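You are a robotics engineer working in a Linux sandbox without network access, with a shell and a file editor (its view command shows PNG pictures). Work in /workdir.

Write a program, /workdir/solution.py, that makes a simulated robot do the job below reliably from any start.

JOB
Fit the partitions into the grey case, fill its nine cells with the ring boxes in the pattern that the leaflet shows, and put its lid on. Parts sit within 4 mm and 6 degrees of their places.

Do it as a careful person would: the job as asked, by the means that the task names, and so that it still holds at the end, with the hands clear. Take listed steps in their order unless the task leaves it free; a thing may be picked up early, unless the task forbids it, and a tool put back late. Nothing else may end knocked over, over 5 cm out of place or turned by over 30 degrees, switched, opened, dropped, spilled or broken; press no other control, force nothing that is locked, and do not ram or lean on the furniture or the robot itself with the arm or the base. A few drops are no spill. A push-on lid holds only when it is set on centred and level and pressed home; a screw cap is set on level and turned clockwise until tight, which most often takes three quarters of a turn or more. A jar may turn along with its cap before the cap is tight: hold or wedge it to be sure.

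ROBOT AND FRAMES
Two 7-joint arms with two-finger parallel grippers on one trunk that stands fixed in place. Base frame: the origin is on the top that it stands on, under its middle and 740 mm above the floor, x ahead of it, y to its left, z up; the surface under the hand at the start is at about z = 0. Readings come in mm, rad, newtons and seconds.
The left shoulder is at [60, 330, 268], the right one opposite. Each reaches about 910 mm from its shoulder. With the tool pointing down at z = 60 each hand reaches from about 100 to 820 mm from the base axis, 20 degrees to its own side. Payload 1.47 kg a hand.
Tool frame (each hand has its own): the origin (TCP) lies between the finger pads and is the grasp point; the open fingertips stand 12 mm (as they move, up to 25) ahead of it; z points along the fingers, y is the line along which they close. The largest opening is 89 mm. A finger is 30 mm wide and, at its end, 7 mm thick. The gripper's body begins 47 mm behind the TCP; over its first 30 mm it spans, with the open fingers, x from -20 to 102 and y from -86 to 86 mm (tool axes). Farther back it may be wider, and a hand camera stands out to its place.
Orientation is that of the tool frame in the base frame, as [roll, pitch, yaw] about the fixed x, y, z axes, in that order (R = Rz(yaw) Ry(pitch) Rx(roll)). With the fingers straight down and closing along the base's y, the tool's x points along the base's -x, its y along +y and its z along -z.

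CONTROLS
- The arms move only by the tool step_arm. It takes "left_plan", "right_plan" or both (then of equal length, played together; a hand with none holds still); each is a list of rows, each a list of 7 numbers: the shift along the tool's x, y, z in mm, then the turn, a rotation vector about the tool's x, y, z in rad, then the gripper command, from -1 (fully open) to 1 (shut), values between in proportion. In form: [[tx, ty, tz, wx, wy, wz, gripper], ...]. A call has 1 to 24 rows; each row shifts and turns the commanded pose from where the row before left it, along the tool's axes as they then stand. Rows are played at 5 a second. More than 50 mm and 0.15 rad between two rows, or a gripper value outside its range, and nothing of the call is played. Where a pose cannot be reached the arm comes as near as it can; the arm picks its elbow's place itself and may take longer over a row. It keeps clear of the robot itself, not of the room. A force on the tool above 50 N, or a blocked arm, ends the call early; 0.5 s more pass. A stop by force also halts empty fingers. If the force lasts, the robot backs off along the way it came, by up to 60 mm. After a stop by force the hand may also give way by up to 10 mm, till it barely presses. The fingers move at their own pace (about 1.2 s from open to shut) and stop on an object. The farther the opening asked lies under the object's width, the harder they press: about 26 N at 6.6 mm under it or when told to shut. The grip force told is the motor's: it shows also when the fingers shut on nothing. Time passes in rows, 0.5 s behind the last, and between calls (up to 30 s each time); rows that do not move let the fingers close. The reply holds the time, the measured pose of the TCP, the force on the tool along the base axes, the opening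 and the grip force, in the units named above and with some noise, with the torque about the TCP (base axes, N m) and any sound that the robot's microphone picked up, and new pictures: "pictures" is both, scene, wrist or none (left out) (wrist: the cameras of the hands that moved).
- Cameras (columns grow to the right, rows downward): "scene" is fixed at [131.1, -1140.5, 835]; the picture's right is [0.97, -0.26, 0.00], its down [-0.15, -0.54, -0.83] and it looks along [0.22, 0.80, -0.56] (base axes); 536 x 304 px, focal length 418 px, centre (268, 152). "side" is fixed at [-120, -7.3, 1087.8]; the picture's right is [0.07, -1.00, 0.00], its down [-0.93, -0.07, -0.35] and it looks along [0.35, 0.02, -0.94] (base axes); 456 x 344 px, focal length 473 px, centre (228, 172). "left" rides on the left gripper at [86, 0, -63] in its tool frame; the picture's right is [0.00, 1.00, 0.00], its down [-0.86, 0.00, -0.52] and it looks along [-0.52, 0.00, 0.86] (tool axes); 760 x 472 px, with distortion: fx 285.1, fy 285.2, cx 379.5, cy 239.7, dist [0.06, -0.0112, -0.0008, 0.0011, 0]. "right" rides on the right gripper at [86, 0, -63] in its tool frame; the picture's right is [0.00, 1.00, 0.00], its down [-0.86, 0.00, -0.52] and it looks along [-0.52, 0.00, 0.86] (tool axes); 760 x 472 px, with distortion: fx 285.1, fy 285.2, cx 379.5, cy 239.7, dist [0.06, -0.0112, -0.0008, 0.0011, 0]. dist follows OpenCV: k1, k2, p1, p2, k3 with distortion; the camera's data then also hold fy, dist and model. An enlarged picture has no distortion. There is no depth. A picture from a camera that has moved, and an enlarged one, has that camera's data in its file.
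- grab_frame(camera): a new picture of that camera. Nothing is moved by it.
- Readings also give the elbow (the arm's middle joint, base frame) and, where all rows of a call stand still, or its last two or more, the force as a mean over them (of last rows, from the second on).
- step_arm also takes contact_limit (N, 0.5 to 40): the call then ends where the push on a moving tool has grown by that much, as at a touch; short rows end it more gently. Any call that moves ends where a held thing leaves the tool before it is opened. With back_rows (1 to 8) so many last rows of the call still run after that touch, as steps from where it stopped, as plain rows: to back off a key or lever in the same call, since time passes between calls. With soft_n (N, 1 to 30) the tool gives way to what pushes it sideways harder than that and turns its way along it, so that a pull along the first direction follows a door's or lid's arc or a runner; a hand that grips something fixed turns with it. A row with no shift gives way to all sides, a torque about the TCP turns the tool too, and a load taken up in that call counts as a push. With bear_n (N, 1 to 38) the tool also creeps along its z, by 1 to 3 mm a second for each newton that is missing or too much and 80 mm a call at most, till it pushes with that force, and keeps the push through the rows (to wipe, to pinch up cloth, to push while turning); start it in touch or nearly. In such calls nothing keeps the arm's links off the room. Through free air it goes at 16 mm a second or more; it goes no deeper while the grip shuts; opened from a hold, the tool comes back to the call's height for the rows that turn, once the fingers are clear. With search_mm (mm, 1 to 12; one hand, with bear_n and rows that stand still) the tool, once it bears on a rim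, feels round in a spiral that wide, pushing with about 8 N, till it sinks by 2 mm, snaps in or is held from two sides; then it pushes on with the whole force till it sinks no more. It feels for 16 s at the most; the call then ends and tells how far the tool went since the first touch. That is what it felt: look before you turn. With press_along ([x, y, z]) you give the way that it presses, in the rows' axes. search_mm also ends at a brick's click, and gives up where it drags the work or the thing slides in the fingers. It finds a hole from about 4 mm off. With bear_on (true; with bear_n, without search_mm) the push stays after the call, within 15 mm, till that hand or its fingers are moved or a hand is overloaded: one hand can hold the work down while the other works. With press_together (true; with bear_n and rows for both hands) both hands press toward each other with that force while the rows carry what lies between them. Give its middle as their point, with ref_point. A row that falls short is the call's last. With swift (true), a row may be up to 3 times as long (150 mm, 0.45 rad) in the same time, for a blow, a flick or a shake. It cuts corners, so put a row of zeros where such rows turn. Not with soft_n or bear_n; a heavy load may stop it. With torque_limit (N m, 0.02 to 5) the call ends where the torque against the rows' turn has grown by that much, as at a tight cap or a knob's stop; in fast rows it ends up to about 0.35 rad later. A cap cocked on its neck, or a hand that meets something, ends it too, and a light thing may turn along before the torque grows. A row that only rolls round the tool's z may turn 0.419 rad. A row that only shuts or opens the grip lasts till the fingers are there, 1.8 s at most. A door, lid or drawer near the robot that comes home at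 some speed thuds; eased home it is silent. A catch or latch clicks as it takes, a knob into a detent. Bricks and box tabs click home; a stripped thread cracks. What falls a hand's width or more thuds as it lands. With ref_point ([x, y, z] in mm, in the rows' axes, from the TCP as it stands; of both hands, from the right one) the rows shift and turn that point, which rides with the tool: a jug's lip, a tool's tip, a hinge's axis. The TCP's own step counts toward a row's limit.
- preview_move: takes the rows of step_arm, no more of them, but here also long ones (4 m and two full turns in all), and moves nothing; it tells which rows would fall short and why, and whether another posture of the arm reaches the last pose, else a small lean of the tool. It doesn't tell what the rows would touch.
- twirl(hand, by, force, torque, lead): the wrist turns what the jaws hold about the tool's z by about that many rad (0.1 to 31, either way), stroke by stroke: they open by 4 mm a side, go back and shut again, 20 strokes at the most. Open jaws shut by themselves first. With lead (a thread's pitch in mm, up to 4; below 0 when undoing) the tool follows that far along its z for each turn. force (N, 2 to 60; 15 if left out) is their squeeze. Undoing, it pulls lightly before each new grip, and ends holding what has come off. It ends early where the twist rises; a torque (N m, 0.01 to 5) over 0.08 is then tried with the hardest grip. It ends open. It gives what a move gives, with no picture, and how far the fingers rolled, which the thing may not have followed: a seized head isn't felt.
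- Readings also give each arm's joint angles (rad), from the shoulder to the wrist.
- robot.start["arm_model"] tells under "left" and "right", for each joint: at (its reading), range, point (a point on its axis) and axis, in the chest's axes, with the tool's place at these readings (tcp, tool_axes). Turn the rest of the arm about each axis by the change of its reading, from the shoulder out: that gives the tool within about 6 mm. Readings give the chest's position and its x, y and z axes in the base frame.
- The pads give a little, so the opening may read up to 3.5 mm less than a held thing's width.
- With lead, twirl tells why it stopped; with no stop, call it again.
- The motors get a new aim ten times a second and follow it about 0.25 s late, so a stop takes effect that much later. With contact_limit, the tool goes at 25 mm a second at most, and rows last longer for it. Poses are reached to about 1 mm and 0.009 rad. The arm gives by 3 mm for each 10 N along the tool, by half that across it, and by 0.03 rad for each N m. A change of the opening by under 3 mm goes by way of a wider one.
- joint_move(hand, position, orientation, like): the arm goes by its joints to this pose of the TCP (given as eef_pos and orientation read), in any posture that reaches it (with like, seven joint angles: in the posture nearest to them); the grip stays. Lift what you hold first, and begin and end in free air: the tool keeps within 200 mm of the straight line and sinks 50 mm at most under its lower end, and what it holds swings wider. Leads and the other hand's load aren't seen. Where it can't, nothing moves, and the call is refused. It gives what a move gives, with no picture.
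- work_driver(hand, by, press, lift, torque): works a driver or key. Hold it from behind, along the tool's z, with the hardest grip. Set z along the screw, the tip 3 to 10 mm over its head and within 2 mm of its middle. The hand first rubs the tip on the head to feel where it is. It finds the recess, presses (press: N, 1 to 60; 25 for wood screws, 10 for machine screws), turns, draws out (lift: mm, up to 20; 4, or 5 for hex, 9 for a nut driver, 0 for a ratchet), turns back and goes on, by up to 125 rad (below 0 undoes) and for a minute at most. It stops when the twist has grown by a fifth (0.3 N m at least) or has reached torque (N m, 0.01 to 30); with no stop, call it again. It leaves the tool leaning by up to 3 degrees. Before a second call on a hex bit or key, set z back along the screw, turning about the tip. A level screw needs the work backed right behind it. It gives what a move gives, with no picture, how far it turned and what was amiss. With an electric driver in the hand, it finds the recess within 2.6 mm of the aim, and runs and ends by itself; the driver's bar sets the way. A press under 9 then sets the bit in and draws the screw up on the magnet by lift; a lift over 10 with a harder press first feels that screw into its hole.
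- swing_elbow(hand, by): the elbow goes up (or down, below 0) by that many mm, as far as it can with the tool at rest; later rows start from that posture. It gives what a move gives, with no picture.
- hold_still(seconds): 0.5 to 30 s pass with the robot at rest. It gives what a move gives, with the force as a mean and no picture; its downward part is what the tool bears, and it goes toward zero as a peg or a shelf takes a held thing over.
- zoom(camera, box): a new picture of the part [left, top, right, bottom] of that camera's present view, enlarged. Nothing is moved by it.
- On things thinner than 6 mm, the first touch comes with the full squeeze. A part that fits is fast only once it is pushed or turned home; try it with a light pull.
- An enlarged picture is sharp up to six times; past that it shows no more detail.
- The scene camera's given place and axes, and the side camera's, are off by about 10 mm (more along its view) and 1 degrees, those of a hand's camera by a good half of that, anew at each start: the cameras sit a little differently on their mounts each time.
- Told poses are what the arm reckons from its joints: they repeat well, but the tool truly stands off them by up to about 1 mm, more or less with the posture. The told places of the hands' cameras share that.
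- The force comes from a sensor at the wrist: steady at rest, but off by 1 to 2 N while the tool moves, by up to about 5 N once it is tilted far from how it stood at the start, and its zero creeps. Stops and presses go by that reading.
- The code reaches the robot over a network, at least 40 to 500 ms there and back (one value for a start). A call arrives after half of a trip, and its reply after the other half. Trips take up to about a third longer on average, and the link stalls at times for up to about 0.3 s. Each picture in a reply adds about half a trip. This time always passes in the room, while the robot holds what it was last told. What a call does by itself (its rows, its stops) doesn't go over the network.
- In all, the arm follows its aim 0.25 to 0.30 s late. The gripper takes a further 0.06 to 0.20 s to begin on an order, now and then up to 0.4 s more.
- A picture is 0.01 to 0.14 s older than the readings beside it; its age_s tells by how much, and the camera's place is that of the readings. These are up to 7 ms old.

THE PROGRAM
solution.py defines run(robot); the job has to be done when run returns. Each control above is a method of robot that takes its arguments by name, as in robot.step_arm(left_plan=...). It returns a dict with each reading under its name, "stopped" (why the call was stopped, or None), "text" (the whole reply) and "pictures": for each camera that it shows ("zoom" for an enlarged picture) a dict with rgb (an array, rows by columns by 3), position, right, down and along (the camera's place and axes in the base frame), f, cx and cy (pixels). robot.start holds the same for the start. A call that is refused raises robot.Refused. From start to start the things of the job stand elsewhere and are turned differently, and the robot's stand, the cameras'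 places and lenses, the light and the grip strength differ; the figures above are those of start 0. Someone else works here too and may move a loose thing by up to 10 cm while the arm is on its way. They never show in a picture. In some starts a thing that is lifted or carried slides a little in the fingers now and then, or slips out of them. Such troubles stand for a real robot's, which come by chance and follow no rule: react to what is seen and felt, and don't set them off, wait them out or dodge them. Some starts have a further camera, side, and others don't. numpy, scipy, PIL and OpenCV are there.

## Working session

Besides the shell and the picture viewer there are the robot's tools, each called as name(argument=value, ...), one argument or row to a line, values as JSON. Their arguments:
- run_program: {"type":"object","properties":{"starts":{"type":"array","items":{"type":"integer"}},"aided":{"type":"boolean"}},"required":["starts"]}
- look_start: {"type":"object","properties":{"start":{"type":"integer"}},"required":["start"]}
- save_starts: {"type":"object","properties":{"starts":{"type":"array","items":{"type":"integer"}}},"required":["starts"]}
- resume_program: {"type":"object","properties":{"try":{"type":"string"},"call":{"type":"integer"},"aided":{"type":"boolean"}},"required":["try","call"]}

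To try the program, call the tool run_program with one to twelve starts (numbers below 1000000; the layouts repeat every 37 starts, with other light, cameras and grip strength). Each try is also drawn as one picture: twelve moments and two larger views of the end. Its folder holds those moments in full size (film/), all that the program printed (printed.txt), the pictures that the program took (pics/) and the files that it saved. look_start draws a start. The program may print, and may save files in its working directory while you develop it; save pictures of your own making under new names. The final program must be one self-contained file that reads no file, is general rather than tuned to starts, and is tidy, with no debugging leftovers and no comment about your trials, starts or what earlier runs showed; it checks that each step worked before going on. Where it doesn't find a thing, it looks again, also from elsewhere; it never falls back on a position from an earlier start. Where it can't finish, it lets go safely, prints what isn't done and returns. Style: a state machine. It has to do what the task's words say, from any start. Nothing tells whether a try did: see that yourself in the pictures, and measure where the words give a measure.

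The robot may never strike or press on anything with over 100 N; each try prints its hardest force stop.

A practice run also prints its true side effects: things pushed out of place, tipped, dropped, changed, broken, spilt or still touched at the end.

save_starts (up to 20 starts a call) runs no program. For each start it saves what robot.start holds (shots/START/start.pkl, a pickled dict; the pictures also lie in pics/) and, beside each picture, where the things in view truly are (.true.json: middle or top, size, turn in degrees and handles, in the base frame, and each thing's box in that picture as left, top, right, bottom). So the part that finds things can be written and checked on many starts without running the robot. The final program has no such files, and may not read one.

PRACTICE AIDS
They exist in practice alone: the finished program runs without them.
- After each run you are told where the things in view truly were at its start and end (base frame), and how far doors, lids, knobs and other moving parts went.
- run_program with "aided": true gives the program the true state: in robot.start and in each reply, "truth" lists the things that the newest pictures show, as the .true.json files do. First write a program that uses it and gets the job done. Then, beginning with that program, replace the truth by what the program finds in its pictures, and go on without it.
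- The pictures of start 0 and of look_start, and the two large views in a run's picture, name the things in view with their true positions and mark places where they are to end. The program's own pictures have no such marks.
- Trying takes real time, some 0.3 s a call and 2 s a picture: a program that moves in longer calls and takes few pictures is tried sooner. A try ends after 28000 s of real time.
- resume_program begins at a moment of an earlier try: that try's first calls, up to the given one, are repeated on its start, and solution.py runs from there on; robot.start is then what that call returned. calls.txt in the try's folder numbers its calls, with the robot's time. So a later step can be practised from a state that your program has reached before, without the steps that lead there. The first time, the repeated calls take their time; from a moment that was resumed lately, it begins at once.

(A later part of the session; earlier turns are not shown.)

run_program(
  starts=[950505,731209,184467,622071,47813,390266,858140,265903,513358,976421,109734,440992],
)

```text
start 950505: the program ran to its end; ended at 672 s after 295 calls; force stops 0; side effects: none; picture: runs/071_start950505/film.png
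truly, at the start (base frame, mm): long partition middle [229.0, -365.0, 17.0], turned -90.0 degrees; short partition middle [297.0, -365.0, 17.0], turned -90.0 degrees; long partition middle [263.0, -365.0, 17.0], turned -90.0 degrees; short partition middle [330.0, -357.0, 17.0], turned -90.0 degrees; red ring box middle [224.0, 170.0, 20.0], turned 179.0 degrees; green ring box middle [440.0, 251.0, 20.0], turned -159.0 degrees; blue ring box middle [265.0, 52.0, 20.0], turned -164.0 degrees; cream ring box middle [356.0, 181.0, 20.0], turned -145.0 degrees; yellow ring box middle [345.0, 95.0, 20.0], turned 8.0 degrees; cream ring box middle [121.0, 243.0, 20.0], turned -179.0 degrees; blue ring box middle [122.0, -44.0, 20.0], turned -61.0 degrees; green ring box middle [206.0, -146.0, 20.0], turned -134.0 degrees; red ring box middle [399.0, 326.0, 20.0], turned 81.0 degrees; window lid middle [530.0, -424.0, 24.0], turned -63.0 degrees; case leaflet middle [588.0, -36.0, 133.0], turned -84.0 degrees; trade case middle [365.0, -110.0, 13.0], turned -90.0 degrees
truly, at the end (base frame, mm): long partition middle [337.0, -109.0, 14.0], turned -90.0 degrees; short partition middle [365.0, -143.0, 14.0], turned 0.0 degrees; long partition middle [394.0, -110.0, 14.0], turned -90.0 degrees; short partition middle [365.0, -76.0, 14.0], turned 0.0 degrees; red ring box middle [422.0, -177.0, 23.0], turned 90.0 degrees; green ring box middle [423.0, -109.0, 23.0], turned 90.0 degrees; blue ring box middle [422.0, -41.0, 23.0], turned 90.0 degrees; cream ring box middle [366.0, -41.0, 23.0], turned -90.0 degrees; yellow ring box middle [366.0, -109.0, 23.0], turned -90.0 degrees; cream ring box middle [367.0, -178.0, 23.0], turned -90.0 degrees; blue ring box middle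 [310.0, -178.0, 23.0], turned -90.0 degrees; green ring box middle [310.0, -110.0, 23.0], turned -90.0 degrees; red ring box middle [310.0, -42.0, 23.0], turned 90.0 degrees; window lid middle [366.0, -109.0, 41.0], turned 90.0 degrees
The case is packed and its lid is on.

start 731209: the program ran to its end; ended at 591 s after 280 calls; force stops 0; side effects: none; picture: runs/071_start731209/film.png
truly, at the start (base frame, mm): long partition middle [229.0, -265.0, 17.0], turned -90.0 degrees; short partition middle [297.0, -265.0, 17.0], turned -90.0 degrees; long partition middle [263.0, -265.0, 17.0], turned -90.0 degrees; short partition middle [331.0, -265.0, 17.0], turned -90.0 degrees; red ring box middle [297.0, 287.0, 20.0], turned -67.0 degrees; green ring box middle [356.0, 387.0, 20.0], turned 173.0 degrees; blue ring box middle [83.0, -53.0, 20.0], turned -80.0 degrees; cream ring box middle [175.0, 59.0, 20.0], turned -60.0 degrees; yellow ring box middle [389.0, 313.0, 20.0], turned 108.0 degrees; cream ring box middle [262.0, 185.0, 20.0], turned 141.0 degrees; blue ring box middle [388.0, 222.0, 20.0], turned 164.0 degrees; green ring box middle [74.0, 123.0, 20.0], turned -123.0 degrees; red ring box middle [546.0, 354.0, 20.0], turned 32.0 degrees; window lid middle [569.0, -304.0, 24.0], turned -57.0 degrees; case leaflet middle [622.0, 73.0, 133.0], turned -91.0 degrees; trade case middle [365.0, -10.0, 13.0], turned -90.0 degrees
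truly, at the end (base frame, mm): long partition middle [337.0, -10.0, 14.0], turned -90.0 degrees; short partition middle [365.0, 23.0, 14.0], turned 0.0 degrees; long partition middle [393.0, -10.0, 14.0], turned -90.0 degrees; short partition middle [365.0, -44.0, 14.0], turned 0.0 degrees; red ring box middle [422.0, -77.0, 23.0], turned -90.0 degrees; green ring box middle [423.0, -11.0, 23.0], turned 90.0 degrees; blue ring box middle [309.0, -79.0, 23.0], turned -90.0 degrees; cream ring box middle [366.0, -78.0, 23.0], turned -90.0 degrees; yellow ring box middle [366.0, -11.0, 23.0], turned 90.0 degrees; cream ring box middle [365.0, 58.0, 23.0], turned 90.0 degrees; blue ring box middle [422.0, 59.0, 23.0], turned 90.0 degrees; green ring box middle [310.0, -11.0, 23.0], turned -90.0 degrees; red ring box middle [310.0, 57.0, 23.0], turned -90.0 degrees; window lid middle [366.0, -10.0, 41.0], turned -90.0 degrees
reach: the red ring box is no longer between the fingers
approach: the red ring box is not where it was
The case is packed and its lid is on.

start 184467: the program ran to its end; ended at 613 s after 275 calls; force stops 0; side effects: none; picture: runs/071_start184467/film.png
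truly, at the start (base frame, mm): long partition middle [229.0, -315.0, 17.0], turned -90.0 degrees; short partition middle [297.0, -315.0, 17.0], turned -90.0 degrees; long partition middle [263.0, -315.0, 17.0], turned -90.0 degrees; short partition middle [331.0, -315.0, 17.0], turned -90.0 degrees; red ring box middle [248.0, 264.0, 20.0], turned 0.0 degrees; green ring box middle [439.0, 108.0, 20.0], turned 99.0 degrees; blue ring box middle [613.0, 300.0, 20.0], turned 83.0 degrees; cream ring box middle [262.0, 115.0, 20.0], turned 95.0 degrees; yellow ring box middle [416.0, 351.0, 20.0], turned 26.0 degrees; cream ring box middle [126.0, 166.0, 20.0], turned 113.0 degrees; blue ring box middle [200.0, -89.0, 20.0], turned 69.0 degrees; green ring box middle [112.0, 46.0, 20.0], turned 73.0 degrees; red ring box middle [267.0, 411.0, 20.0], turned -112.0 degrees; window lid middle [557.0, -371.0, 24.0], turned 138.0 degrees; trade case middle [365.0, -60.0, 13.0], turned -90.0 degrees; case leaflet middle [616.0, 23.0, 133.0], turned -91.0 degrees
truly, at the end (base frame, mm): long partition middle [337.0, -60.0, 14.0], turned -90.0 degrees; short partition middle [365.0, -26.0, 14.0], turned 0.0 degrees; long partition middle [393.0, -60.0, 14.0], turned -90.0 degrees; short partition middle [365.0, -94.0, 14.0], turned 0.0 degrees; red ring box middle [422.0, -128.0, 23.0], turned -90.0 degrees; green ring box middle [421.0, -60.0, 23.0], turned 90.0 degrees; blue ring box middle [309.0, -128.0, 23.0], turned -89.0 degrees; cream ring box middle [365.0, 9.0, 23.0], turned 90.0 degrees; yellow ring box middle [366.0, -60.0, 23.0], turned -90.0 degrees; cream ring box middle [366.0, -128.0, 23.0], turned 90.0 degrees; blue ring box middle [421.0, 8.0,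 23.0], turned 90.0 degrees; green ring box middle [309.0, -61.0, 23.0], turned 91.0 degrees; red ring box middle [309.0, 7.0, 23.0], turned -90.0 degrees; window lid middle [365.0, -62.0, 41.0], turned -90.0 degrees
carry: stopped (right hand): the held thing left the tool; the commanded pose is now the measured one
The case is packed and its lid is on.

start 622071: the program ran to its end; ended at 467 s after 263 calls; force stops 0; side effects: none; picture: runs/071_start622071/film.png
truly, at the start (base frame, mm): long partition middle [229.0, -315.0, 17.0], turned -90.0 degrees; short partition middle [297.0, -315.0, 17.0], turned -90.0 degrees; long partition middle [263.0, -315.0, 17.0], turned -90.0 degrees; short partition middle [331.0, -315.0, 17.0], turned -90.0 degrees; red ring box middle [520.0, 288.0, 20.0], turned 43.0 degrees; green ring box middle [393.0, 127.0, 20.0], turned 14.0 degrees; blue ring box middle [489.0, 11.0, 20.0], turned 96.0 degrees; cream ring box middle [279.0, 334.0, 20.0], turned 44.0 degrees; yellow ring box middle [157.0, -78.0, 20.0], turned 136.0 degrees; cream ring box middle [445.0, 261.0, 20.0], turned 79.0 degrees; blue ring box middle [369.0, 198.0, 20.0], turned 20.0 degrees; green ring box middle [270.0, 123.0, 20.0], turned 39.0 degrees; red ring box middle [219.0, 26.0, 20.0], turned 63.0 degrees; window lid middle [542.0, -382.0, 24.0], turned -168.0 degrees; case leaflet middle [624.0, 20.0, 133.0], turned -90.0 degrees; trade case middle [365.0, -60.0, 13.0], turned -90.0 degrees
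truly, at the end (base frame, mm): long partition middle [337.0, -61.0, 14.0], turned -90.0 degrees; short partition middle [366.0, -27.0, 14.0], turned 0.0 degrees; long partition middle [393.0, -61.0, 14.0], turned -90.0 degrees; short partition middle [365.0, -95.0, 14.0], turned 0.0 degrees; red ring box middle [310.0, 7.0, 23.0], turned -90.0 degrees; green ring box middle [421.0, -62.0, 23.0], turned 90.0 degrees; blue ring box middle [309.0, -128.0, 23.0], turned 90.0 degrees; cream ring box middle [366.0, -130.0, 23.0], turned -90.0 degrees; yellow ring box middle [367.0, -61.0, 23.0], turned 90.0 degrees; cream ring box middle [364.0, 8.0, 23.0], turned 90.0 degrees; blue ring box middle [421.0, 7.0, 23.0], turned -90.0 degrees; green ring box middle [310.0, -62.0, 23.0], turned -90.0 degrees; red ring box middle [421.0, -129.0, 23.0], turned 90.0 degrees; window lid middle [366.0, -61.0, 41.0], turned -90.0 degrees
reach: the green ring box is no longer between the fingers
approach: the green ring box is not where it was
The case is packed and its lid is on.

start 47813: the program ran to its end; ended at 656 s after 309 calls; force stops 0; side effects: none; picture: runs/071_start47813/film.png
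truly, at the start (base frame, mm): long partition middle [229.0, -315.0, 17.0], turned -90.0 degrees; short partition middle [297.0, -315.0, 17.0], turned -90.0 degrees; long partition middle [263.0, -315.0, 17.0], turned -90.0 degrees; short partition middle [331.0, -315.0, 17.0], turned -90.0 degrees; red ring box middle [317.0, 150.0, 20.0], turned 67.0 degrees; green ring box middle [425.0, 275.0, 20.0], turned 120.0 degrees; blue ring box middle [450.0, 149.0, 20.0], turned 165.0 degrees; cream ring box middle [190.0, 259.0, 20.0], turned -35.0 degrees; yellow ring box middle [558.0, 335.0, 20.0], turned -13.0 degrees; cream ring box middle [172.0, 113.0, 20.0], turned 108.0 degrees; blue ring box middle [281.0, 230.0, 20.0], turned -99.0 degrees; green ring box middle [194.0, -53.0, 20.0], turned 35.0 degrees; red ring box middle [306.0, 399.0, 20.0], turned 101.0 degrees; window lid middle [550.0, -338.0, 24.0], turned 78.0 degrees; trade case middle [365.0, -60.0, 13.0], turned -90.0 degrees; case leaflet middle [618.0, 35.0, 133.0], turned -91.0 degrees
truly, at the end (base frame, mm): long partition middle [337.0, -61.0, 14.0], turned -90.0 degrees; short partition middle [364.0, -27.0, 14.0], turned 0.0 degrees; long partition middle [393.0, -61.0, 14.0], turned -90.0 degrees; short partition middle [364.0, -95.0, 14.0], turned 0.0 degrees; red ring box middle [421.0, -128.0, 23.0], turned 90.0 degrees; green ring box middle [421.0, -62.0, 23.0], turned 90.0 degrees; blue ring box middle [421.0, 7.0, 23.0], turned 90.0 degrees; cream ring box middle [365.0, -128.0, 23.0], turned -90.0 degrees; yellow ring box middle [365.0, -61.0, 23.0], turned -90.0 degrees; cream ring box middle [365.0, 8.0, 23.0], turned 90.0 degrees; blue ring box middle [309.0, -128.0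, 23.0], turned -90.0 degrees; green ring box middle [308.0, -61.0, 23.0], turned 90.0 degrees; red ring box middle [308.0, 7.0, 23.0], turned 90.0 degrees; window lid middle [550.0, -338.0, 24.0], turned 78.0 degrees
Not done: lid at (0, 0) in the case

start 390266: the program ran to its end; ended at 664 s after 321 calls; force stops 0; side effects: none; picture: runs/071_start390266/film.png
truly, at the start (base frame, mm): long partition middle [229.0, -315.0, 17.0], turned -90.0 degrees; short partition middle [297.0, -315.0, 17.0], turned -90.0 degrees; long partition middle [263.0, -315.0, 17.0], turned -90.0 degrees; short partition middle [331.0, -315.0, 17.0], turned -90.0 degrees; red ring box middle [520.0, 288.0, 20.0], turned 43.0 degrees; green ring box middle [393.0, 127.0, 20.0], turned 14.0 degrees; blue ring box middle [489.0, 11.0, 20.0], turned 96.0 degrees; cream ring box middle [279.0, 334.0, 20.0], turned 44.0 degrees; yellow ring box middle [157.0, -78.0, 20.0], turned 136.0 degrees; cream ring box middle [445.0, 261.0, 20.0], turned 79.0 degrees; blue ring box middle [369.0, 198.0, 20.0], turned 20.0 degrees; green ring box middle [270.0, 123.0, 20.0], turned 39.0 degrees; red ring box middle [219.0, 26.0, 20.0], turned 63.0 degrees; window lid middle [542.0, -382.0, 24.0], turned -168.0 degrees; case leaflet middle [624.0, 20.0, 133.0], turned -90.0 degrees; trade case middle [365.0, -60.0, 13.0], turned -90.0 degrees
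truly, at the end (base frame, mm): long partition middle [338.0, -59.0, 14.0], turned -90.0 degrees; short partition middle [366.0, -25.0, 14.0], turned 0.0 degrees; long partition middle [394.0, -59.0, 14.0], turned -90.0 degrees; short partition middle [366.0, -93.0, 14.0], turned -180.0 degrees; red ring box middle [311.0, 9.0, 23.0], turned -90.0 degrees; green ring box middle [311.0, -61.0, 23.0], turned 90.0 degrees; blue ring box middle [310.0, -127.0, 23.0], turned 90.0 degrees; cream ring box middle [367.0, -127.0, 23.0], turned -90.0 degrees; yellow ring box middle [365.0, -60.0, 23.0], turned 90.0 degrees; cream ring box middle [366.0, 8.0, 23.0], turned 90.0 degrees; blue ring box middle [423.0, 10.0, 23.0], turned -90.0 degrees; green ring box middle [422.0, -58.0, 23.0], turned -90.0 degrees; red ring box middle [423.0, -126.0, 23.0], turned 90.0 degrees; window lid middle [367.0, -58.0, 41.0], turned -90.0 degrees
grasp: the short partition is not between the fingers
carry: stopped (left hand): the held thing left the tool; the commanded pose is now the measured one
approach: the red ring box is not where it was
The case is packed and its lid is on.

start 858140: the program ran to its end; ended at 530 s after 276 calls; force stops 0; side effects: none; picture: runs/071_start858140/film.png
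truly, at the start (base frame, mm): long partition middle [229.0, -315.0, 17.0], turned -90.0 degrees; short partition middle [297.0, -315.0, 17.0], turned -90.0 degrees; long partition middle [263.0, -315.0, 17.0], turned -90.0 degrees; short partition middle [331.0, -315.0, 17.0], turned -90.0 degrees; red ring box middle [185.0, 252.0, 20.0], turned -83.0 degrees; green ring box middle [463.0, 339.0, 20.0], turned 93.0 degrees; blue ring box middle [96.0, 37.0, 20.0], turned -92.0 degrees; cream ring box middle [95.0, 232.0, 20.0], turned 96.0 degrees; yellow ring box middle [300.0, 151.0, 20.0], turned -15.0 degrees; cream ring box middle [215.0, 149.0, 20.0], turned -4.0 degrees; blue ring box middle [430.0, 189.0, 20.0], turned 91.0 degrees; green ring box middle [202.0, 29.0, 20.0], turned -64.0 degrees; red ring box middle [281.0, 300.0, 20.0], turned 71.0 degrees; window lid middle [506.0, -340.0, 24.0], turned -151.0 degrees; trade case middle [365.0, -60.0, 13.0], turned -90.0 degrees; case leaflet middle [622.0, 31.0, 133.0], turned -93.0 degrees
truly, at the end (base frame, mm): long partition middle [337.0, -60.0, 14.0], turned -91.0 degrees; short partition middle [366.0, -26.0, 14.0], turned 0.0 degrees; long partition middle [393.0, -60.0, 14.0], turned -90.0 degrees; short partition middle [365.0, -94.0, 14.0], turned 0.0 degrees; red ring box middle [309.0, 9.0, 23.0], turned -90.0 degrees; green ring box middle [421.0, -60.0, 23.0], turned 90.0 degrees; blue ring box middle [309.0, -129.0, 23.0], turned -90.0 degrees; cream ring box middle [364.0, -129.0, 23.0], turned -90.0 degrees; yellow ring box middle [366.0, -60.0, 23.0], turned -90.0 degrees; cream ring box middle [366.0, 8.0, 23.0], turned -90.0 degrees; blue ring box middle [421.0, 8.0, 23.0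], turned 90.0 degrees; green ring box middle [309.0, -60.0, 23.0], turned -90.0 degrees; red ring box middle [421.0, -128.0, 23.0], turned 90.0 degrees; window lid middle [365.0, -59.0, 41.0], turned -90.0 degrees
grasp: the short partition is not between the fingers
The case is packed and its lid is on.

start 265903: the program ran to its end; ended at 557 s after 306 calls; force stops 0; side effects: none; picture: runs/071_start265903/film.png
truly, at the start (base frame, mm): long partition middle [179.0, -265.0, 17.0], turned -90.0 degrees; short partition middle [247.0, -265.0, 17.0], turned -90.0 degrees; long partition middle [213.0, -265.0, 17.0], turned -90.0 degrees; short partition middle [281.0, -265.0, 17.0], turned -90.0 degrees; red ring box middle [145.0, -25.0, 20.0], turned 164.0 degrees; green ring box middle [242.0, 423.0, 20.0], turned -22.0 degrees; blue ring box middle [140.0, 118.0, 20.0], turned -70.0 degrees; cream ring box middle [353.0, 449.0, 20.0], turned 177.0 degrees; yellow ring box middle [400.0, 177.0, 20.0], turned -38.0 degrees; cream ring box middle [380.0, 301.0, 20.0], turned -60.0 degrees; blue ring box middle [295.0, 193.0, 20.0], turned 6.0 degrees; green ring box middle [226.0, 241.0, 20.0], turned -99.0 degrees; red ring box middle [224.0, 340.0, 20.0], turned 103.0 degrees; window lid middle [515.0, -326.0, 24.0], turned 158.0 degrees; case leaflet middle [574.0, 53.0, 133.0], turned -90.0 degrees; trade case middle [315.0, -10.0, 13.0], turned -90.0 degrees
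truly, at the end (base frame, mm): long partition middle [287.0, -11.0, 14.0], turned -90.0 degrees; short partition middle [314.0, -45.0, 14.0], turned 0.0 degrees; long partition middle [343.0, -11.0, 14.0], turned -90.0 degrees; short partition middle [316.0, 23.0, 14.0], turned -180.0 degrees; red ring box middle [372.0, -78.0, 23.0], turned 90.0 degrees; green ring box middle [259.0, -11.0, 23.0], turned -90.0 degrees; blue ring box middle [260.0, -78.0, 23.0], turned -90.0 degrees; cream ring box middle [316.0, -79.0, 23.0], turned 90.0 degrees; yellow ring box middle [316.0, -11.0, 23.0], turned -90.0 degrees; cream ring box middle [315.0, 57.0, 23.0], turned -90.0 degrees; blue ring box middle [372.0, 56.0, 23.0], turned -90.0 degrees; green ring box middle [372.0, -10.0, 23.0], turned -90.0 degrees; red ring box middle [260.0, 56.0, 23.0], turned 90.0 degrees; window lid middle [315.0, -11.0, 41.0], turned -90.0 degrees
grasp: the short partition is not between the fingers
The case is packed and its lid is on.

start 513358: the program ran to its end; ended at 506 s after 260 calls; force stops 0; side effects: none; picture: runs/071_start513358/film.png
truly, at the start (base frame, mm): long partition middle [179.0, 135.0, 17.0], turned -90.0 degrees; short partition middle [247.0, 135.0, 17.0], turned -90.0 degrees; long partition middle [213.0, 135.0, 17.0], turned -90.0 degrees; short partition middle [281.0, 135.0, 17.0], turned -90.0 degrees; red ring box middle [17.0, 454.0, 20.0], turned -81.0 degrees; green ring box middle [430.0, 774.0, 20.0], turned -115.0 degrees; blue ring box middle [218.0, 569.0, 20.0], turned 73.0 degrees; cream ring box middle [400.0, 693.0, 20.0], turned -61.0 degrees; yellow ring box middle [367.0, 600.0, 20.0], turned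 -72.0 degrees; cream ring box middle [149.0, 792.0, 20.0], turned 178.0 degrees; blue ring box middle [111.0, 466.0, 20.0], turned -121.0 degrees; green ring box middle [210.0, 691.0, 20.0], turned -165.0 degrees; red ring box middle [18.0, 602.0, 20.0], turned 38.0 degrees; window lid middle [455.0, 69.0, 24.0], turned -153.0 degrees; keeper disc middle [395.0, -115.0, 8.0], turned -90.0 degrees; reel platter middle [290.0, -115.0, 12.0], turned -90.0 degrees
truly, at the end (base frame, mm): long partition middle [288.0, 390.0, 14.0], turned 90.0 degrees; short partition middle [316.0, 357.0, 14.0], turned 0.0 degrees; long partition middle [344.0, 390.0, 14.0], turned -90.0 degrees; short partition middle [316.0, 425.0, 14.0], turned 0.0 degrees; red ring box middle [260.0, 459.0, 23.0], turned -90.0 degrees; green ring box middle [261.0, 391.0, 23.0], turned -90.0 degrees; blue ring box middle [373.0, 459.0, 23.0], turned 90.0 degrees; cream ring box middle [317.0, 459.0, 23.0], turned -91.0 degrees; yellow ring box middle [317.0, 390.0, 23.0], turned -90.0 degrees; cream ring box middle [317.0, 324.0, 23.0], turned 90.0 degrees; blue ring box middle [260.0, 322.0, 23.0], turned 90.0 degrees; green ring box middle [372.0, 391.0, 23.0], turned 90.0 degrees; red ring box middle [373.0, 322.0, 23.0], turned -90.0 degrees; window lid middle [317.0, 390.0, 41.0], turned -90.0 degrees; tape feed leaflet middle [589.0, -330.0, 133.0], turned -90.0 degrees; case leaflet middle [573.0, 488.0, 133.0], turned -89.0 degrees
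The case is packed and its lid is on.

start 976421: the program ran to its end; ended at 523 s after 262 calls; force stops 0; side effects: none; picture: runs/071_start976421/film.png
truly, at the start (base frame, mm): long partition middle [229.0, -265.0, 17.0], turned -90.0 degrees; short partition middle [297.0, -265.0, 17.0], turned -90.0 degrees; long partition middle [263.0, -265.0, 17.0], turned -90.0 degrees; short partition middle [331.0, -265.0, 17.0], turned -90.0 degrees; red ring box middle [150.0, 185.0, 20.0], turned -179.0 degrees; green ring box middle [365.0, 325.0, 20.0], turned 173.0 degrees; blue ring box middle [184.0, -21.0, 20.0], turned 24.0 degrees; cream ring box middle [455.0, 273.0, 20.0], turned 43.0 degrees; yellow ring box middle [186.0, 75.0, 20.0], turned 37.0 degrees; cream ring box middle [556.0, 403.0, 20.0], turned -69.0 degrees; blue ring box middle [343.0, 409.0, 20.0], turned -70.0 degrees; green ring box middle [250.0, 398.0, 20.0], turned 160.0 degrees; red ring box middle [354.0, 159.0, 20.0], turned 128.0 degrees; window lid middle [519.0, -298.0, 24.0], turned -39.0 degrees; case leaflet middle [617.0, 124.0, 133.0], turned -89.0 degrees; trade case middle [365.0, -10.0, 13.0], turned -90.0 degrees
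truly, at the end (base frame, mm): long partition middle [337.0, -10.0, 14.0], turned -90.0 degrees; short partition middle [365.0, 25.0, 14.0], turned 0.0 degrees; long partition middle [393.0, -9.0, 14.0], turned -90.0 degrees; short partition middle [364.0, -43.0, 14.0], turned 0.0 degrees; red ring box middle [309.0, 59.0, 23.0], turned 90.0 degrees; green ring box middle [423.0, -9.0, 23.0], turned 90.0 degrees; blue ring box middle [421.0, 59.0, 23.0], turned 90.0 degrees; cream ring box middle [365.0, 58.0, 23.0], turned 90.0 degrees; yellow ring box middle [366.0, -10.0, 23.0], turned 90.0 degrees; cream ring box middle [366.0, -77.0, 23.0], turned -90.0 degrees; blue ring box middle [310.0, -77.0, 23.0], turned -90.0 degrees; green ring box middle [309.0, -9.0, 23.0], turned 90.0 degrees; red ring box middle [422.0, -77.0, 23.0], turned 90.0 degrees; window lid middle [364.0, -10.0, 41.0], turned 90.0 degrees
reach: the green ring box is no longer between the fingers
approach: the green ring box is not where it was
The case is packed and its lid is on.

start 109734: the program ran to its end; ended at 566 s after 315 calls; force stops 0; side effects: none; picture: runs/071_start109734/film.png
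truly, at the start (base frame, mm): long partition middle [179.0, -265.0, 17.0], turned -90.0 degrees; short partition middle [247.0, -265.0, 17.0], turned -90.0 degrees; long partition middle [213.0, -265.0, 17.0], turned -90.0 degrees; short partition middle [281.0, -265.0, 17.0], turned -90.0 degrees; red ring box middle [301.0, 287.0, 20.0], turned -80.0 degrees; green ring box middle [389.0, 312.0, 20.0], turned -5.0 degrees; blue ring box middle [62.0, 95.0, 20.0], turned -3.0 degrees; cream ring box middle [134.0, -53.0, 20.0], turned -53.0 degrees; yellow ring box middle [400.0, 234.0, 20.0], turned -52.0 degrees; cream ring box middle [274.0, 190.0, 20.0], turned 175.0 degrees; blue ring box middle [140.0, 448.0, 20.0], turned -170.0 degrees; green ring box middle [301.0, 454.0, 20.0], turned 19.0 degrees; red ring box middle [80.0, 190.0, 20.0], turned -45.0 degrees; window lid middle [479.0, -349.0, 24.0], turned 171.0 degrees; case leaflet middle [558.0, 10.0, 133.0], turned -91.0 degrees; trade case middle [315.0, -10.0, 13.0], turned -90.0 degrees
truly, at the end (base frame, mm): long partition middle [287.0, -10.0, 14.0], turned -90.0 degrees; short partition middle [315.0, -43.0, 14.0], turned 0.0 degrees; long partition middle [343.0, -9.0, 14.0], turned -90.0 degrees; short partition middle [315.0, 25.0, 14.0], turned 0.0 degrees; red ring box middle [373.0, -77.0, 23.0], turned -90.0 degrees; green ring box middle [373.0, -9.0, 23.0], turned -90.0 degrees; blue ring box middle [372.0, 59.0, 23.0], turned -90.0 degrees; cream ring box middle [315.0, 59.0, 23.0], turned -90.0 degrees; yellow ring box middle [315.0, -9.0, 23.0], turned -90.0 degrees; cream ring box middle [316.0, -76.0, 23.0], turned 91.0 degrees; blue ring box middle [260.0, -77.0,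 23.0], turned 90.0 degrees; green ring box middle [260.0, -9.0, 23.0], turned -90.0 degrees; red ring box middle [260.0, 59.0, 23.0], turned -90.0 degrees; window lid middle [315.0, -10.0, 41.0], turned -90.0 degrees
approach: the red ring box or its neighbour stands otherwise than was thought
The case is packed and its lid is on.

start 440992: the program ran to its end; ended at 447 s after 254 calls; force stops 0; side effects: none; picture: runs/071_start440992/film.png
truly, at the start (base frame, mm): long partition middle [229.0, -315.0, 17.0], turned -90.0 degrees; short partition middle [297.0, -315.0, 17.0], turned -90.0 degrees; long partition middle [263.0, -315.0, 17.0], turned -90.0 degrees; short partition middle [331.0, -315.0, 17.0], turned -90.0 degrees; red ring box middle [470.0, 104.0, 20.0], turned -97.0 degrees; green ring box middle [310.0, 130.0, 20.0], turned 98.0 degrees; blue ring box middle [170.0, -146.0, 20.0], turned -48.0 degrees; cream ring box middle [213.0, 305.0, 20.0], turned -173.0 degrees; yellow ring box middle [109.0, 132.0, 20.0], turned -73.0 degrees; cream ring box middle [516.0, 328.0, 20.0], turned 58.0 degrees; blue ring box middle [388.0, 250.0, 20.0], turned 3.0 degrees; green ring box middle [248.0, 202.0, 20.0], turned 174.0 degrees; red ring box middle [191.0, 67.0, 20.0], turned 122.0 degrees; window lid middle [525.0, -377.0, 24.0], turned -170.0 degrees; case leaflet middle [627.0, 22.0, 133.0], turned -89.0 degrees; trade case middle [365.0, -60.0, 13.0], turned -90.0 degrees
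truly, at the end (base frame, mm): long partition middle [338.0, -59.0, 14.0], turned -90.0 degrees; short partition middle [365.0, -25.0, 14.0], turned 0.0 degrees; long partition middle [394.0, -59.0, 14.0], turned -90.0 degrees; short partition middle [365.0, -93.0, 14.0], turned 0.0 degrees; red ring box middle [422.0, -128.0, 23.0], turned -90.0 degrees; green ring box middle [422.0, -58.0, 23.0], turned 90.0 degrees; blue ring box middle [310.0, -128.0, 23.0], turned -90.0 degrees; cream ring box middle [367.0, -127.0, 23.0], turned 90.0 degrees; yellow ring box middle [365.0, -58.0, 23.0], turned -90.0 degrees; cream ring box middle [365.0, 9.0, 23.0], turned 90.0 degrees; blue ring box middle [423.0, 10.0, 23.0], turned -90.0 degrees; green ring box middle [308.0, -59.0, 23.0], turned 90.0 degrees; red ring box middle [309.0, 8.0, 23.0], turned 90.0 degrees; window lid middle [367.0, -58.0, 41.0], turned -90.0 degrees
The case is packed and its lid is on.
```

```bash
cd /workdir && tail -60 runs/071_start47813/calls.txt | awk '{printf "%s:%s:%s ",$1,$2,$4}'; echo; ls runs/071_start47813/pics/*.png | tail -22 | xargs -n1 basename | tr '\n' ' '; sed -n '/    def search/,/    def inspect/p' src/m_job.py; grep -n "lid" src/k_flat.py src/l_survey.py src/j_boxes.py src/i_see.py src/k_loose.py | head -30; python - <<'EOF'
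import cv2,numpy as np,glob
F=sorted(glob.glob('/workdir/runs/071_start47813/pics/*.png'),key=lambda f:int(f.split('/')[-1].split('_')[0]))[-16:]
ims=[cv2.putText(cv2.resize(cv2.imread(f),None,fx=.5,fy=.5,interpolation=cv2.INTER_AREA),f.split('/')[-1],(5,18),0,.55,(0,255,255),1) for f in F]
cv2.imwrite('/workdir/tmp/cmp.png',np.vstack([np.hstack(ims[i:i+4]) for i in range(0,16,4)]))
EOF
```

```text
250:486.0:grab_frame 251:493.0:joint_move 252:493.3:grab_frame 253:499.4:joint_move 254:499.6:grab_frame 255:505.9:joint_move 256:506.2:grab_frame 257:508.1:joint_move 258:508.4:grab_frame 259:515.4:joint_move 260:515.7:grab_frame 261:520.9:joint_move 262:521.2:grab_frame 263:526.8:joint_move 264:527.0:grab_frame 265:529.5:joint_move 266:529.8:grab_frame 267:537.6:joint_move 268:537.9:grab_frame 269:543.9:joint_move 270:544.2:grab_frame 271:549.8:joint_move 272:550.1:grab_frame 273:552.6:joint_move 274:552.9:grab_frame 275:560.7:joint_move 276:561.0:grab_frame 277:568.2:joint_move 278:568.5:grab_frame 279:574.1:joint_move 280:574.4:grab_frame 281:576.1:joint_move 282:576.4:grab_frame 283:583.4:joint_move 284:583.7:grab_frame 285:588.5:joint_move 286:588.8:grab_frame 287:594.4:joint_move 288:594.6:grab_frame 289:596.3:joint_move 290:596.6:grab_frame 291:603.7:joint_move 292:604.0:grab_frame 293:609.7:joint_move 294:610.0:grab_frame 295:615.6:joint_move 296:615.9:grab_frame 297:617.7:joint_move 298:618.0:grab_frame 299:625.0:joint_move 300:625.3:grab_frame 301:630.2:joint_move 302:630.4:grab_frame 303:636.0:joint_move 304:636.2:grab_frame 305:638.8:joint_move 306:639.0:grab_frame 307:646.1:joint_move 308:646.4:grab_frame 309:655.5:joint_move 
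307_left.png 309_left.png 311_left.png 314_left.png 316_left.png 318_left.png 320_left.png 322_left.png 324_left.png 327_left.png 329_left.png 331_left.png 333_left.png 335_left.png 337_left.png 340_left.png 342_left.png 344_left.png 346_left.png 348_left.png 350_left.png 352_left.png     def search(self):
        self.seat.searches += 1
        view = self.look_from_above(self.survey.next_spot(self.seat))
        if view is None:
            return self.choose
        self.note_parts(view, ("box", "lid") if self.survey.disturbed else tuple(HALF))
        if self.survey.disturbed and self.table.missing(self.seat):
            self.sighting = view, spot_fallen(view, self.table, Part(self.seat.kind, None, self.seat.colour))
            return self.choose if self.sighting[1] is None else self.examine
        return self.choose

    def examine(self):
        """Looks at a fallen part from several sides to learn how it lies."""
        view, rough = self.sighting
        view = view or self.look_from_above(rough[:3, 3])
        views = [] if view is None else [view] + self.look_round(view.arm, rough[:3, 3], 180)
        for view in views:
            self.note_parts(view, ("box",))
        known = [part for part in self.table.loose(self.seat) if part.kind == "box" and apart(part.pose, rough)[0] < 30]
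        part = known[0] if known else Part(self.seat.kind, None, self.seat.colour)
        self.table.forget(part)
        if self.table.missing(self.seat):
            place = fit_fallen(views, self.table, part, rough) if len(views) > 1 else None
            part.pose, part.seen_from = part.pose if place is None else place, 0.0
            self.table.parts += [] if part.pose is None else [part]
        return self.choose

    # ------------------------------------------------------------ states: one part

    def choose(self):
        """Plans the next part in the leaflet's order. One that has gone astray comes first, one that makes trouble waits."""
        open_seats = [seat for seat in self.table.seats if seat.part is None]
        stage = [seat for seat in open_seats if seat.kind == open_seats[0].kind and seat.tries < 10 and seat.searches < 14]
        for self.seat in sorted(stage, key=lambda seat: (not any(map(self.table.astray, self.table.loose(seat))), seat.tries // 3)):
            self.transfer, goal = None, self.table.case @ self.seat.local
            loose = self.table.loose(self.seat)
            near = [part for part in loose if apart(part.pose, goal)[0] < 28]
            if near and self.in_place(self.seat, near[0].pose):
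                self.seat.part = near[0]
                return self.choose
            if self.table.missing(self.seat) and self.seat.searches < 3:
                return self.search
            for part in filter(self.table.doubtful, loose):
                self.sighting, part.seen_from = (None, part.pose), 0.0
                return self.examine
            strays = list(filter(self.table.astray, loose))
            others = [part for part in loose if part not in strays]
            self.transfer = self.plan(near, goal) if near else self.plan(strays, goal) or self.plan(others, goal)
            if self.transfer and self.seat.kind == "lid":
                return self.clear_lid
            if self.transfer:
                return self.drag if self.transfer.dragged else self.pinch_up if self.transfer.onward else self.approach
            if loose and self.seat.tries < 2:
                break
        return self.reconsider if stage else self.finish

    def reconsider(self):
        """As far as is known, there is no way to any part for the seat: one of them is looked at anew."""
        loose = self.table.loose(self.seat)
        if not loose:
            return self.search
        self.seat.tries += 1
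        part = loose[self.seat.tries % len(loose)]
        self.lose(part)
        self.sighting = None, part.pose
        return self.examine

    def clear_lid(self):
        """A lid that has come down on the case may have moved boxes, so it first goes back to where it lay."""
        lid = self.transfer.part
        if lid.pose[2, 3] < lid.half[2] + 5 or not self.table.in_case(lid.pose[:3, 3], lid.half[0]):
            self.lid_spot = lid.pose if self.lid_spot is None else self.lid_spot
            return self.inspect
        if self.lid_spot is not None and self.seat.tries < 6:
            back = direct_transfer(self.arms, self.table, lid, self.lid_spot, self.shunned, math.inf)
            if back:
                self.transfer, back.aside = back, True
        return self.approach

    def inspect(self):
src/k_flat.py:3:# ---------------------------------------------------------------- finding partitions and the lid
src/k_flat.py:74:def lid_top():
src/k_flat.py:75:    half = HALF["lid"]
src/k_flat.py:84:def fit_lid(view, start, loose, reaches=(20, 12, 6, 3, 2)):
src/k_flat.py:85:    """The lid's pose, or None. One frame width along the ribbon the edges fit nearly as well, so those poses are tried too."""
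src/k_flat.py:86:    fits = [Fit([view], lambda eye: lid_top(), start, loose, reaches)]
src/k_flat.py:87:    fits += [Fit([view], lambda eye: lid_top(), fits[0].pose @ pose((0, shift, 0)), loose, (5, 3, 2))
src/k_flat.py:93:def lid_spots(view, sheet, level):
src/k_flat.py:94:    """Where the lid may lie, bow up, with its middle near that level: a red ribbon across a grey frame."""
src/k_flat.py:95:    half = HALF["lid"]
src/k_flat.py:103:def find_lid(view, sheet, level):
src/k_flat.py:104:    for place in lid_spots(view, sheet, level):
src/k_flat.py:105:        place = fit_lid(view, place, (8, 8, 5, 0.02, 0.02, 0.06), (10, 6, 3, 2))
src/k_flat.py:107:            return [Part("lid", place)]
src/l_survey.py:30:    if "lid" in kinds:
src/l_survey.py:31:        found += find_lid(view, Sheet(centre, half + 100, 4.0), HALF["lid"][2])
src/l_survey.py:89:        materials = {"box": (seat.colour,), "lid": ("red",)}.get(seat.kind, ("card", "wood"))
src/k_loose.py:24:    if part.kind == "lid":
src/k_loose.py:25:        return next(iter(lid_spots(view, sheet_under([view], 4.0, 400), LID_LEANING)), None)
src/k_loose.py:125:def fit_leaning_lid(views, rough):
src/k_loose.py:126:    """The pose of a lid that may rest on other things with any side or corner; or None."""
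src/k_loose.py:129:    fits = [Fit(views, lambda eye: lid_top(), start, (10, 10, 10, 0.1, 0.1, 0.08), (20, 12, 6, 3, 2)) for start in starts]
src/k_loose.py:136:    if part.kind == "lid":
src/k_loose.py:137:        return fit_leaning_lid(views, rough)
```

View /workdir/tmp/cmp.png

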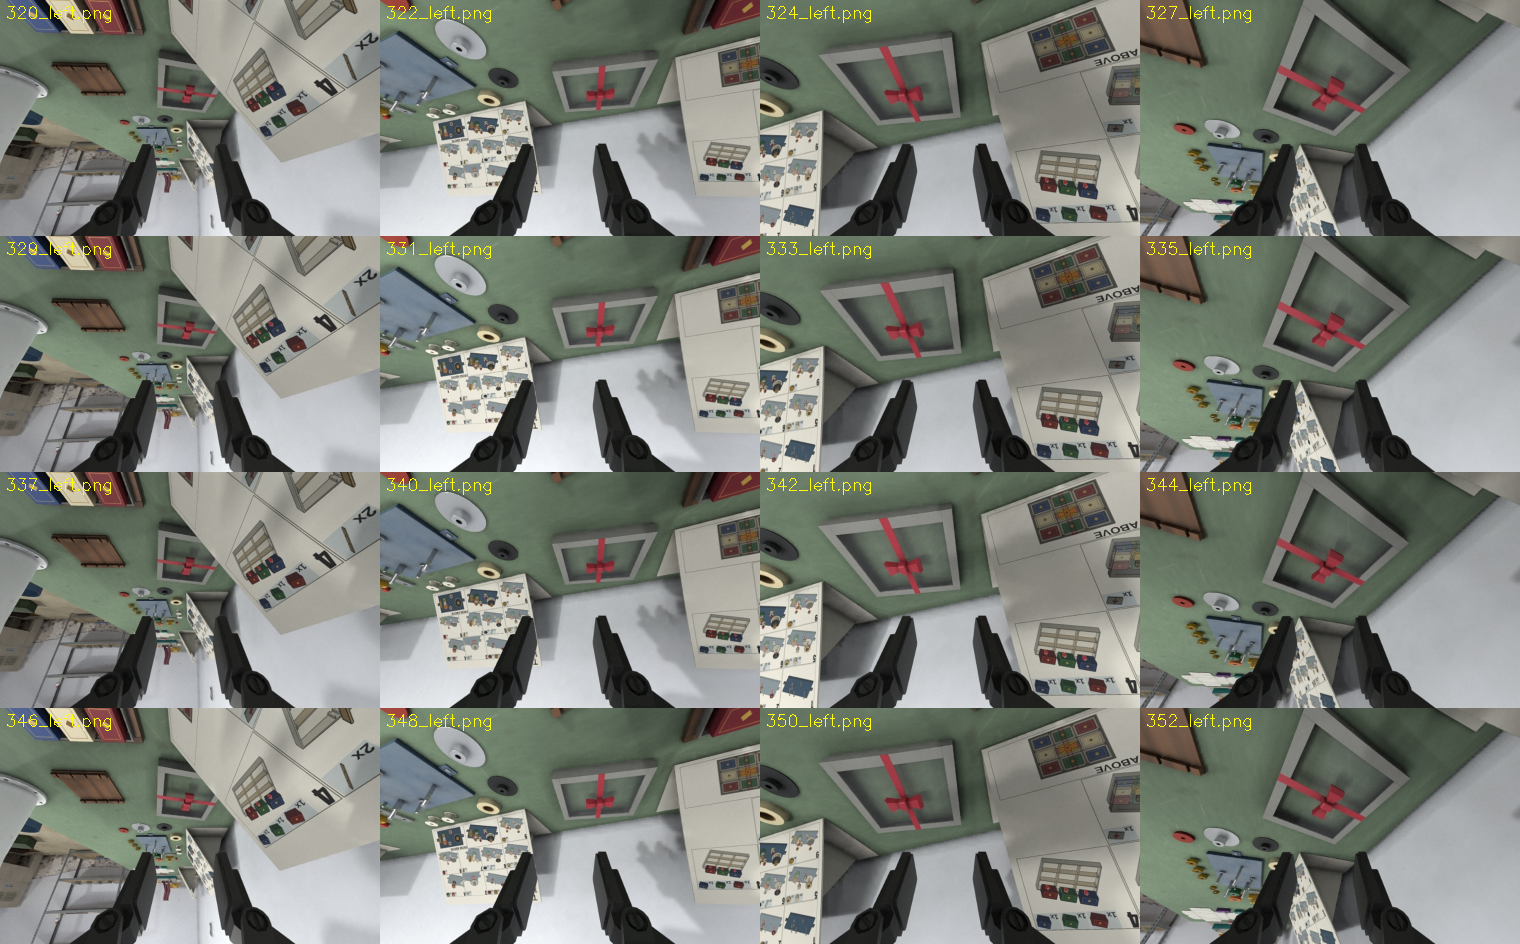

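```bash
cd /workdir && ls runs/071_start47813/pics/*.png | xargs -n1 basename | sed 's/_left.png/L/;s/_right.png/R/' | tr '\n' ' '; head -30 runs/071_start47813/calls.txt | awk '{printf "%s:%s ",$1,$4}'; echo; sed -n 19,135p src/f_plan.py; grep -n "def calibrate" -A28 src/h_fit.py; ./mkdev.sh
```

```text
000L 000R 000_scene.png 000_side.png 004R 006R 009R 011R 015L 018L 020L 023L 026L 031L 039L 048L 053L 061L 070L 075L 082L 091L 095L 103L 111L 115L 118L 123L 128L 132L 135L 140L 145L 149L 152L 157L 162L 166L 169L 174L 179L 185L 187L 195L 199L 204L 206L 211L 216L 221L 223L 229L 233L 237L 240L 245L 249L 254L 256L 261L 265L 268L 270L 272L 274L 276L 279L 281L 283L 285L 287L 289L 292L 294L 296L 298L 300L 303L 305L 307L 309L 311L 314L 316L 318L 320L 322L 324L 327L 329L 331L 333L 335L 337L 340L 342L 344L 346L 348L 350L 352L 1:joint_move 2:joint_move 3:grab_frame 4:joint_move 5:grab_frame 6:joint_move 7:grab_frame 8:joint_move 9:grab_frame 10:joint_move 11:joint_move 12:grab_frame 13:joint_move 14:grab_frame 15:joint_move 16:grab_frame 17:joint_move 18:grab_frame 19:joint_move 20:grab_frame 21:step_arm 22:preview_move 23:joint_move 24:grab_frame 25:step_arm 26:step_arm 27:step_arm 28:joint_move 29:step_arm 30:grab_frame 
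def shaft(space, low, height, near=None):
    """A posture at that height over a pose from which the tool can go straight down to it, as (cost, joints)."""
    best = math.inf, None
    for cost, joints in space.best_postures(low, near):
        way = [joints if cost < best[0] else None]
        for fraction in (0.33, 0.67, 1.0):
            if way[-1] is not None:
                way.append(space.chain.follow(way[-1], raised(low, height * fraction)))
        if way[-1] is not None:
            crowding = space.crowding(np.array(way))
            best = min(best, (cost + crowding.max() - crowding[0], way[-1]), key=lambda option: option[0])
    return best


def finger_gap(tool_pose, openings, blocks):
    """Least gap between the tool and the blocks on its way straight down to a pose."""
    balls = np.vstack([tool_balls(opening) for opening in openings])
    return block_gap(np.array([moved_balls(raised(tool_pose, height), balls) for height in (0, 10, 20, 35, 60)]), blocks).min()


def stand_cost(table, tool_pose, opening):
    gap = finger_gap(tool_pose, (opening,), table.stands())
    return max(0.0, 30 - gap) / 10 if gap > 6 else math.inf


class Transfer:
    """One arm takes one part, with one grasp, to one pose."""

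    def __init__(self, cost, arm, part, grasp, goal, over_part, over_goal):
        self.cost, self.arm, self.part, self.grasp, self.goal = cost, arm, part, grasp, goal
        self.over_part, self.over_goal = over_part, over_goal
        self.origin = part.pose
        self.onward = None  # the other arm's transfer, if that takes the part over
        self.aside = False  # whether the goal is only a free spot on the table
        self.dragged = grasp.width == 0

    @property
    def attempt(self):
        return self.arm, self.origin @ self.grasp.local, self.grasp.opening


def failures(shunned, arm, pick, opening):
    """How often that arm has failed with much the same pick."""
    return sum(who is arm and wide == opening and np.allclose(apart(where, pick), 0, atol=(6, 0.15))
               for who, where, wide in shunned)


def best_transfer(hands, table, part, grasps, goals, shunned, limit=math.inf):
    """The best way to bring the part to one of the poses, or None; picks that keep going wrong cost more.

    Each of the hands is (cost, arm, the other arm, its joints during the pick); after the pick the other arm is parked."""
    best, around = None, table.things(without=part)
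    for grasp in sorted(grasps, key=lambda grasp: grasp.cost):
        if grasp.cost + 1.5 > limit:
            break
        pick = part.pose @ grasp.local
        gap = finger_gap(pick, (grasp.opening, grasp.width), around)
        base = grasp.cost + max(0.0, 4 - gap) / 3 + stand_cost(table, pick, grasp.opening)
        if gap < 0.8 or abs(pick[2, 1]) > 0.7 or base + 1.5 > limit:
            continue
        drops = [(goal, goal @ grasp.local) for goal in goals if finger_gap(goal @ grasp.local, (grasp.width,), around) > 0.5]
        for swap, arm, other, other_joints in hands:
            extra = swap + 2 * max(0, failures(shunned, arm, pick, grasp.opening) - 1)
            if not drops or base + extra + 1.5 > limit:
                continue
            start_cost, start = shaft(space_for(arm, other, table, grasp.opening, part, other_joints), pick, HOVER)
            space = space_for(arm, other, table, grasp.opening, part, other.parking)
            for goal, drop in drops:
                cost = base + extra + start_cost + stand_cost(table, drop, grasp.release)
                if cost + 0.7 < limit:
                    end_cost, end = shaft(space, drop, OVER_GOAL, start)
                    end_cost += WRIST_FLIP * (end is not None and start[5] * end[5] < 0)
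                    if cost + end_cost < limit:
                        limit = cost + end_cost
                        best = Transfer(limit, arm, part, grasp, goal, start, end)
    return best


def single_hands(arms):
    """Either arm alone; the first is preferred."""
    return [(swap, arm, other, other.parking)
            for swap, (arm, other) in zip((0.0, 0.8), itertools.permutations(arms)) if arm.calibrated]


def direct_transfer(arms, table, part, goal, shunned, limit):
    return best_transfer(single_hands(arms), table, part, grasps_for(part), both_ways(goal), shunned, limit)


def aside_transfer(arms, table, part, spots, shunned):
    """Takes a box to one of the free spots; a toppled one is turned by one side toward upright."""
    angle, best = TIPPED * (tilt_of(part.pose) > 0.15) + math.pi / 2 * (tilt_of(part.pose) > 0.75 * math.pi), None
    for spot, axis in itertools.product(spots, np.eye(3)[:2]):
        grasps = [grasp for grasp in side_grasps(part) if abs(grasp.local[:3, 1] @ axis) > 0.9]
        tipped = [rot(UP * yaw) @ rot(axis * angle * side) for yaw in ALL_ROUND for side in (1, -1)]
        goals = [pose(spot + UP * (np.abs(turn[2]) @ part.half), turn) for turn in tipped]
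        best = best_transfer(single_hands(arms), table, part, grasps, goals, shunned, best.cost if best else math.inf) or best
    if best:
        best.aside = True
    return best


def handed_transfer(arms, table, part, goal, shunned):
    """For a partition that lies flat: one hand pinches it and holds it upright in the air, the other takes it from there."""
    pinches, cleared, best = edge_pinches(part), copy.copy(table), None
    cleared.parts = [other for other in table.parts if other is not part]
    for grasp in pinches:
        grasp.cost += 4 * sum(apart(where, part.pose @ grasp.local)[0] < 8 for _, where, _ in shunned)
    for spot, (giver, taker), yaw in itertools.product(MEETINGS, itertools.permutations(arms), (0, -0.7, 0.7)):
        limit, across = best.cost if best else math.inf, taker.chain.shoulder - giver.chain.shoulder
        meeting = max(both_ways(flat_pose(*spot, yaw)), key=lambda place: (place @ pinches[0].local)[:3, 2] @ across)
        first = best_transfer([(spot[2] / 60, giver, taker, taker.parking)], table, part, pinches, [meeting], [], limit - 2)
        if first and taker.calibrated:
            offered = Part(part.kind, raised(first.goal, OVER_GOAL))
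            first.onward = best_transfer([(first.cost, taker, giver, first.over_goal)], cleared, offered,
                                         grasps_for(offered), both_ways(goal), [], limit)
            if first.onward:
                best, first.cost, first.onward.part = first, first.onward.cost, part
117:def calibrate(fits):
118-    """Finds how a camera truly sits on its hand from the fits of one thing in several views; gives the joint fit."""
119-    joint = Fit([fit.views[0] for fit in fits], fits[0].model, fits[0].start, ON_TABLE, (), fits[0].blocks)
120-    for fit in fits:
121-        turn = inverse(joint.pose) @ fit.pose
122-        flip = np.array([-1, -1, 1]) if turn[0, 0] < 0 else 1
123-        joint.found += [(view, edge, points * flip, pixels, normals) for view, edge, points, pixels, normals in fit.found]
124-    joint.solve(20.0, calibrate=True)
125-    for reach in (3, 2, 2):
126-        joint.solve(1.0, calibrate=True)
127-        joint.search(reach)
128-    joint.solve(0.5, calibrate=True)
129-    return joint
130-
131-
132-def of(*materials):
133-    return lambda rgb: 40 * share(rgb, *materials)
134-
135-
136-def mix(red, green, blue):
137-    return lambda rgb: rgb @ np.array([red, green, blue], np.float32)
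138-
139-
140-def ring(corners, cue, sign=1, **options):
141-    """The edges of a level polygon round the origin whose corners run anticlockwise."""
142-    return [Edge(a, b, sign * np.cross(b - a, UP) / np.linalg.norm(b - a), cue, **options)
143-            for a, b in zip(corners, np.roll(corners, -1, 0))]
144-
145-
```

resume_program(
  try="runs/071_start47813",
  call=0,
  aided=true,
)

```text
refused: call: 1 to 309 in that try
```

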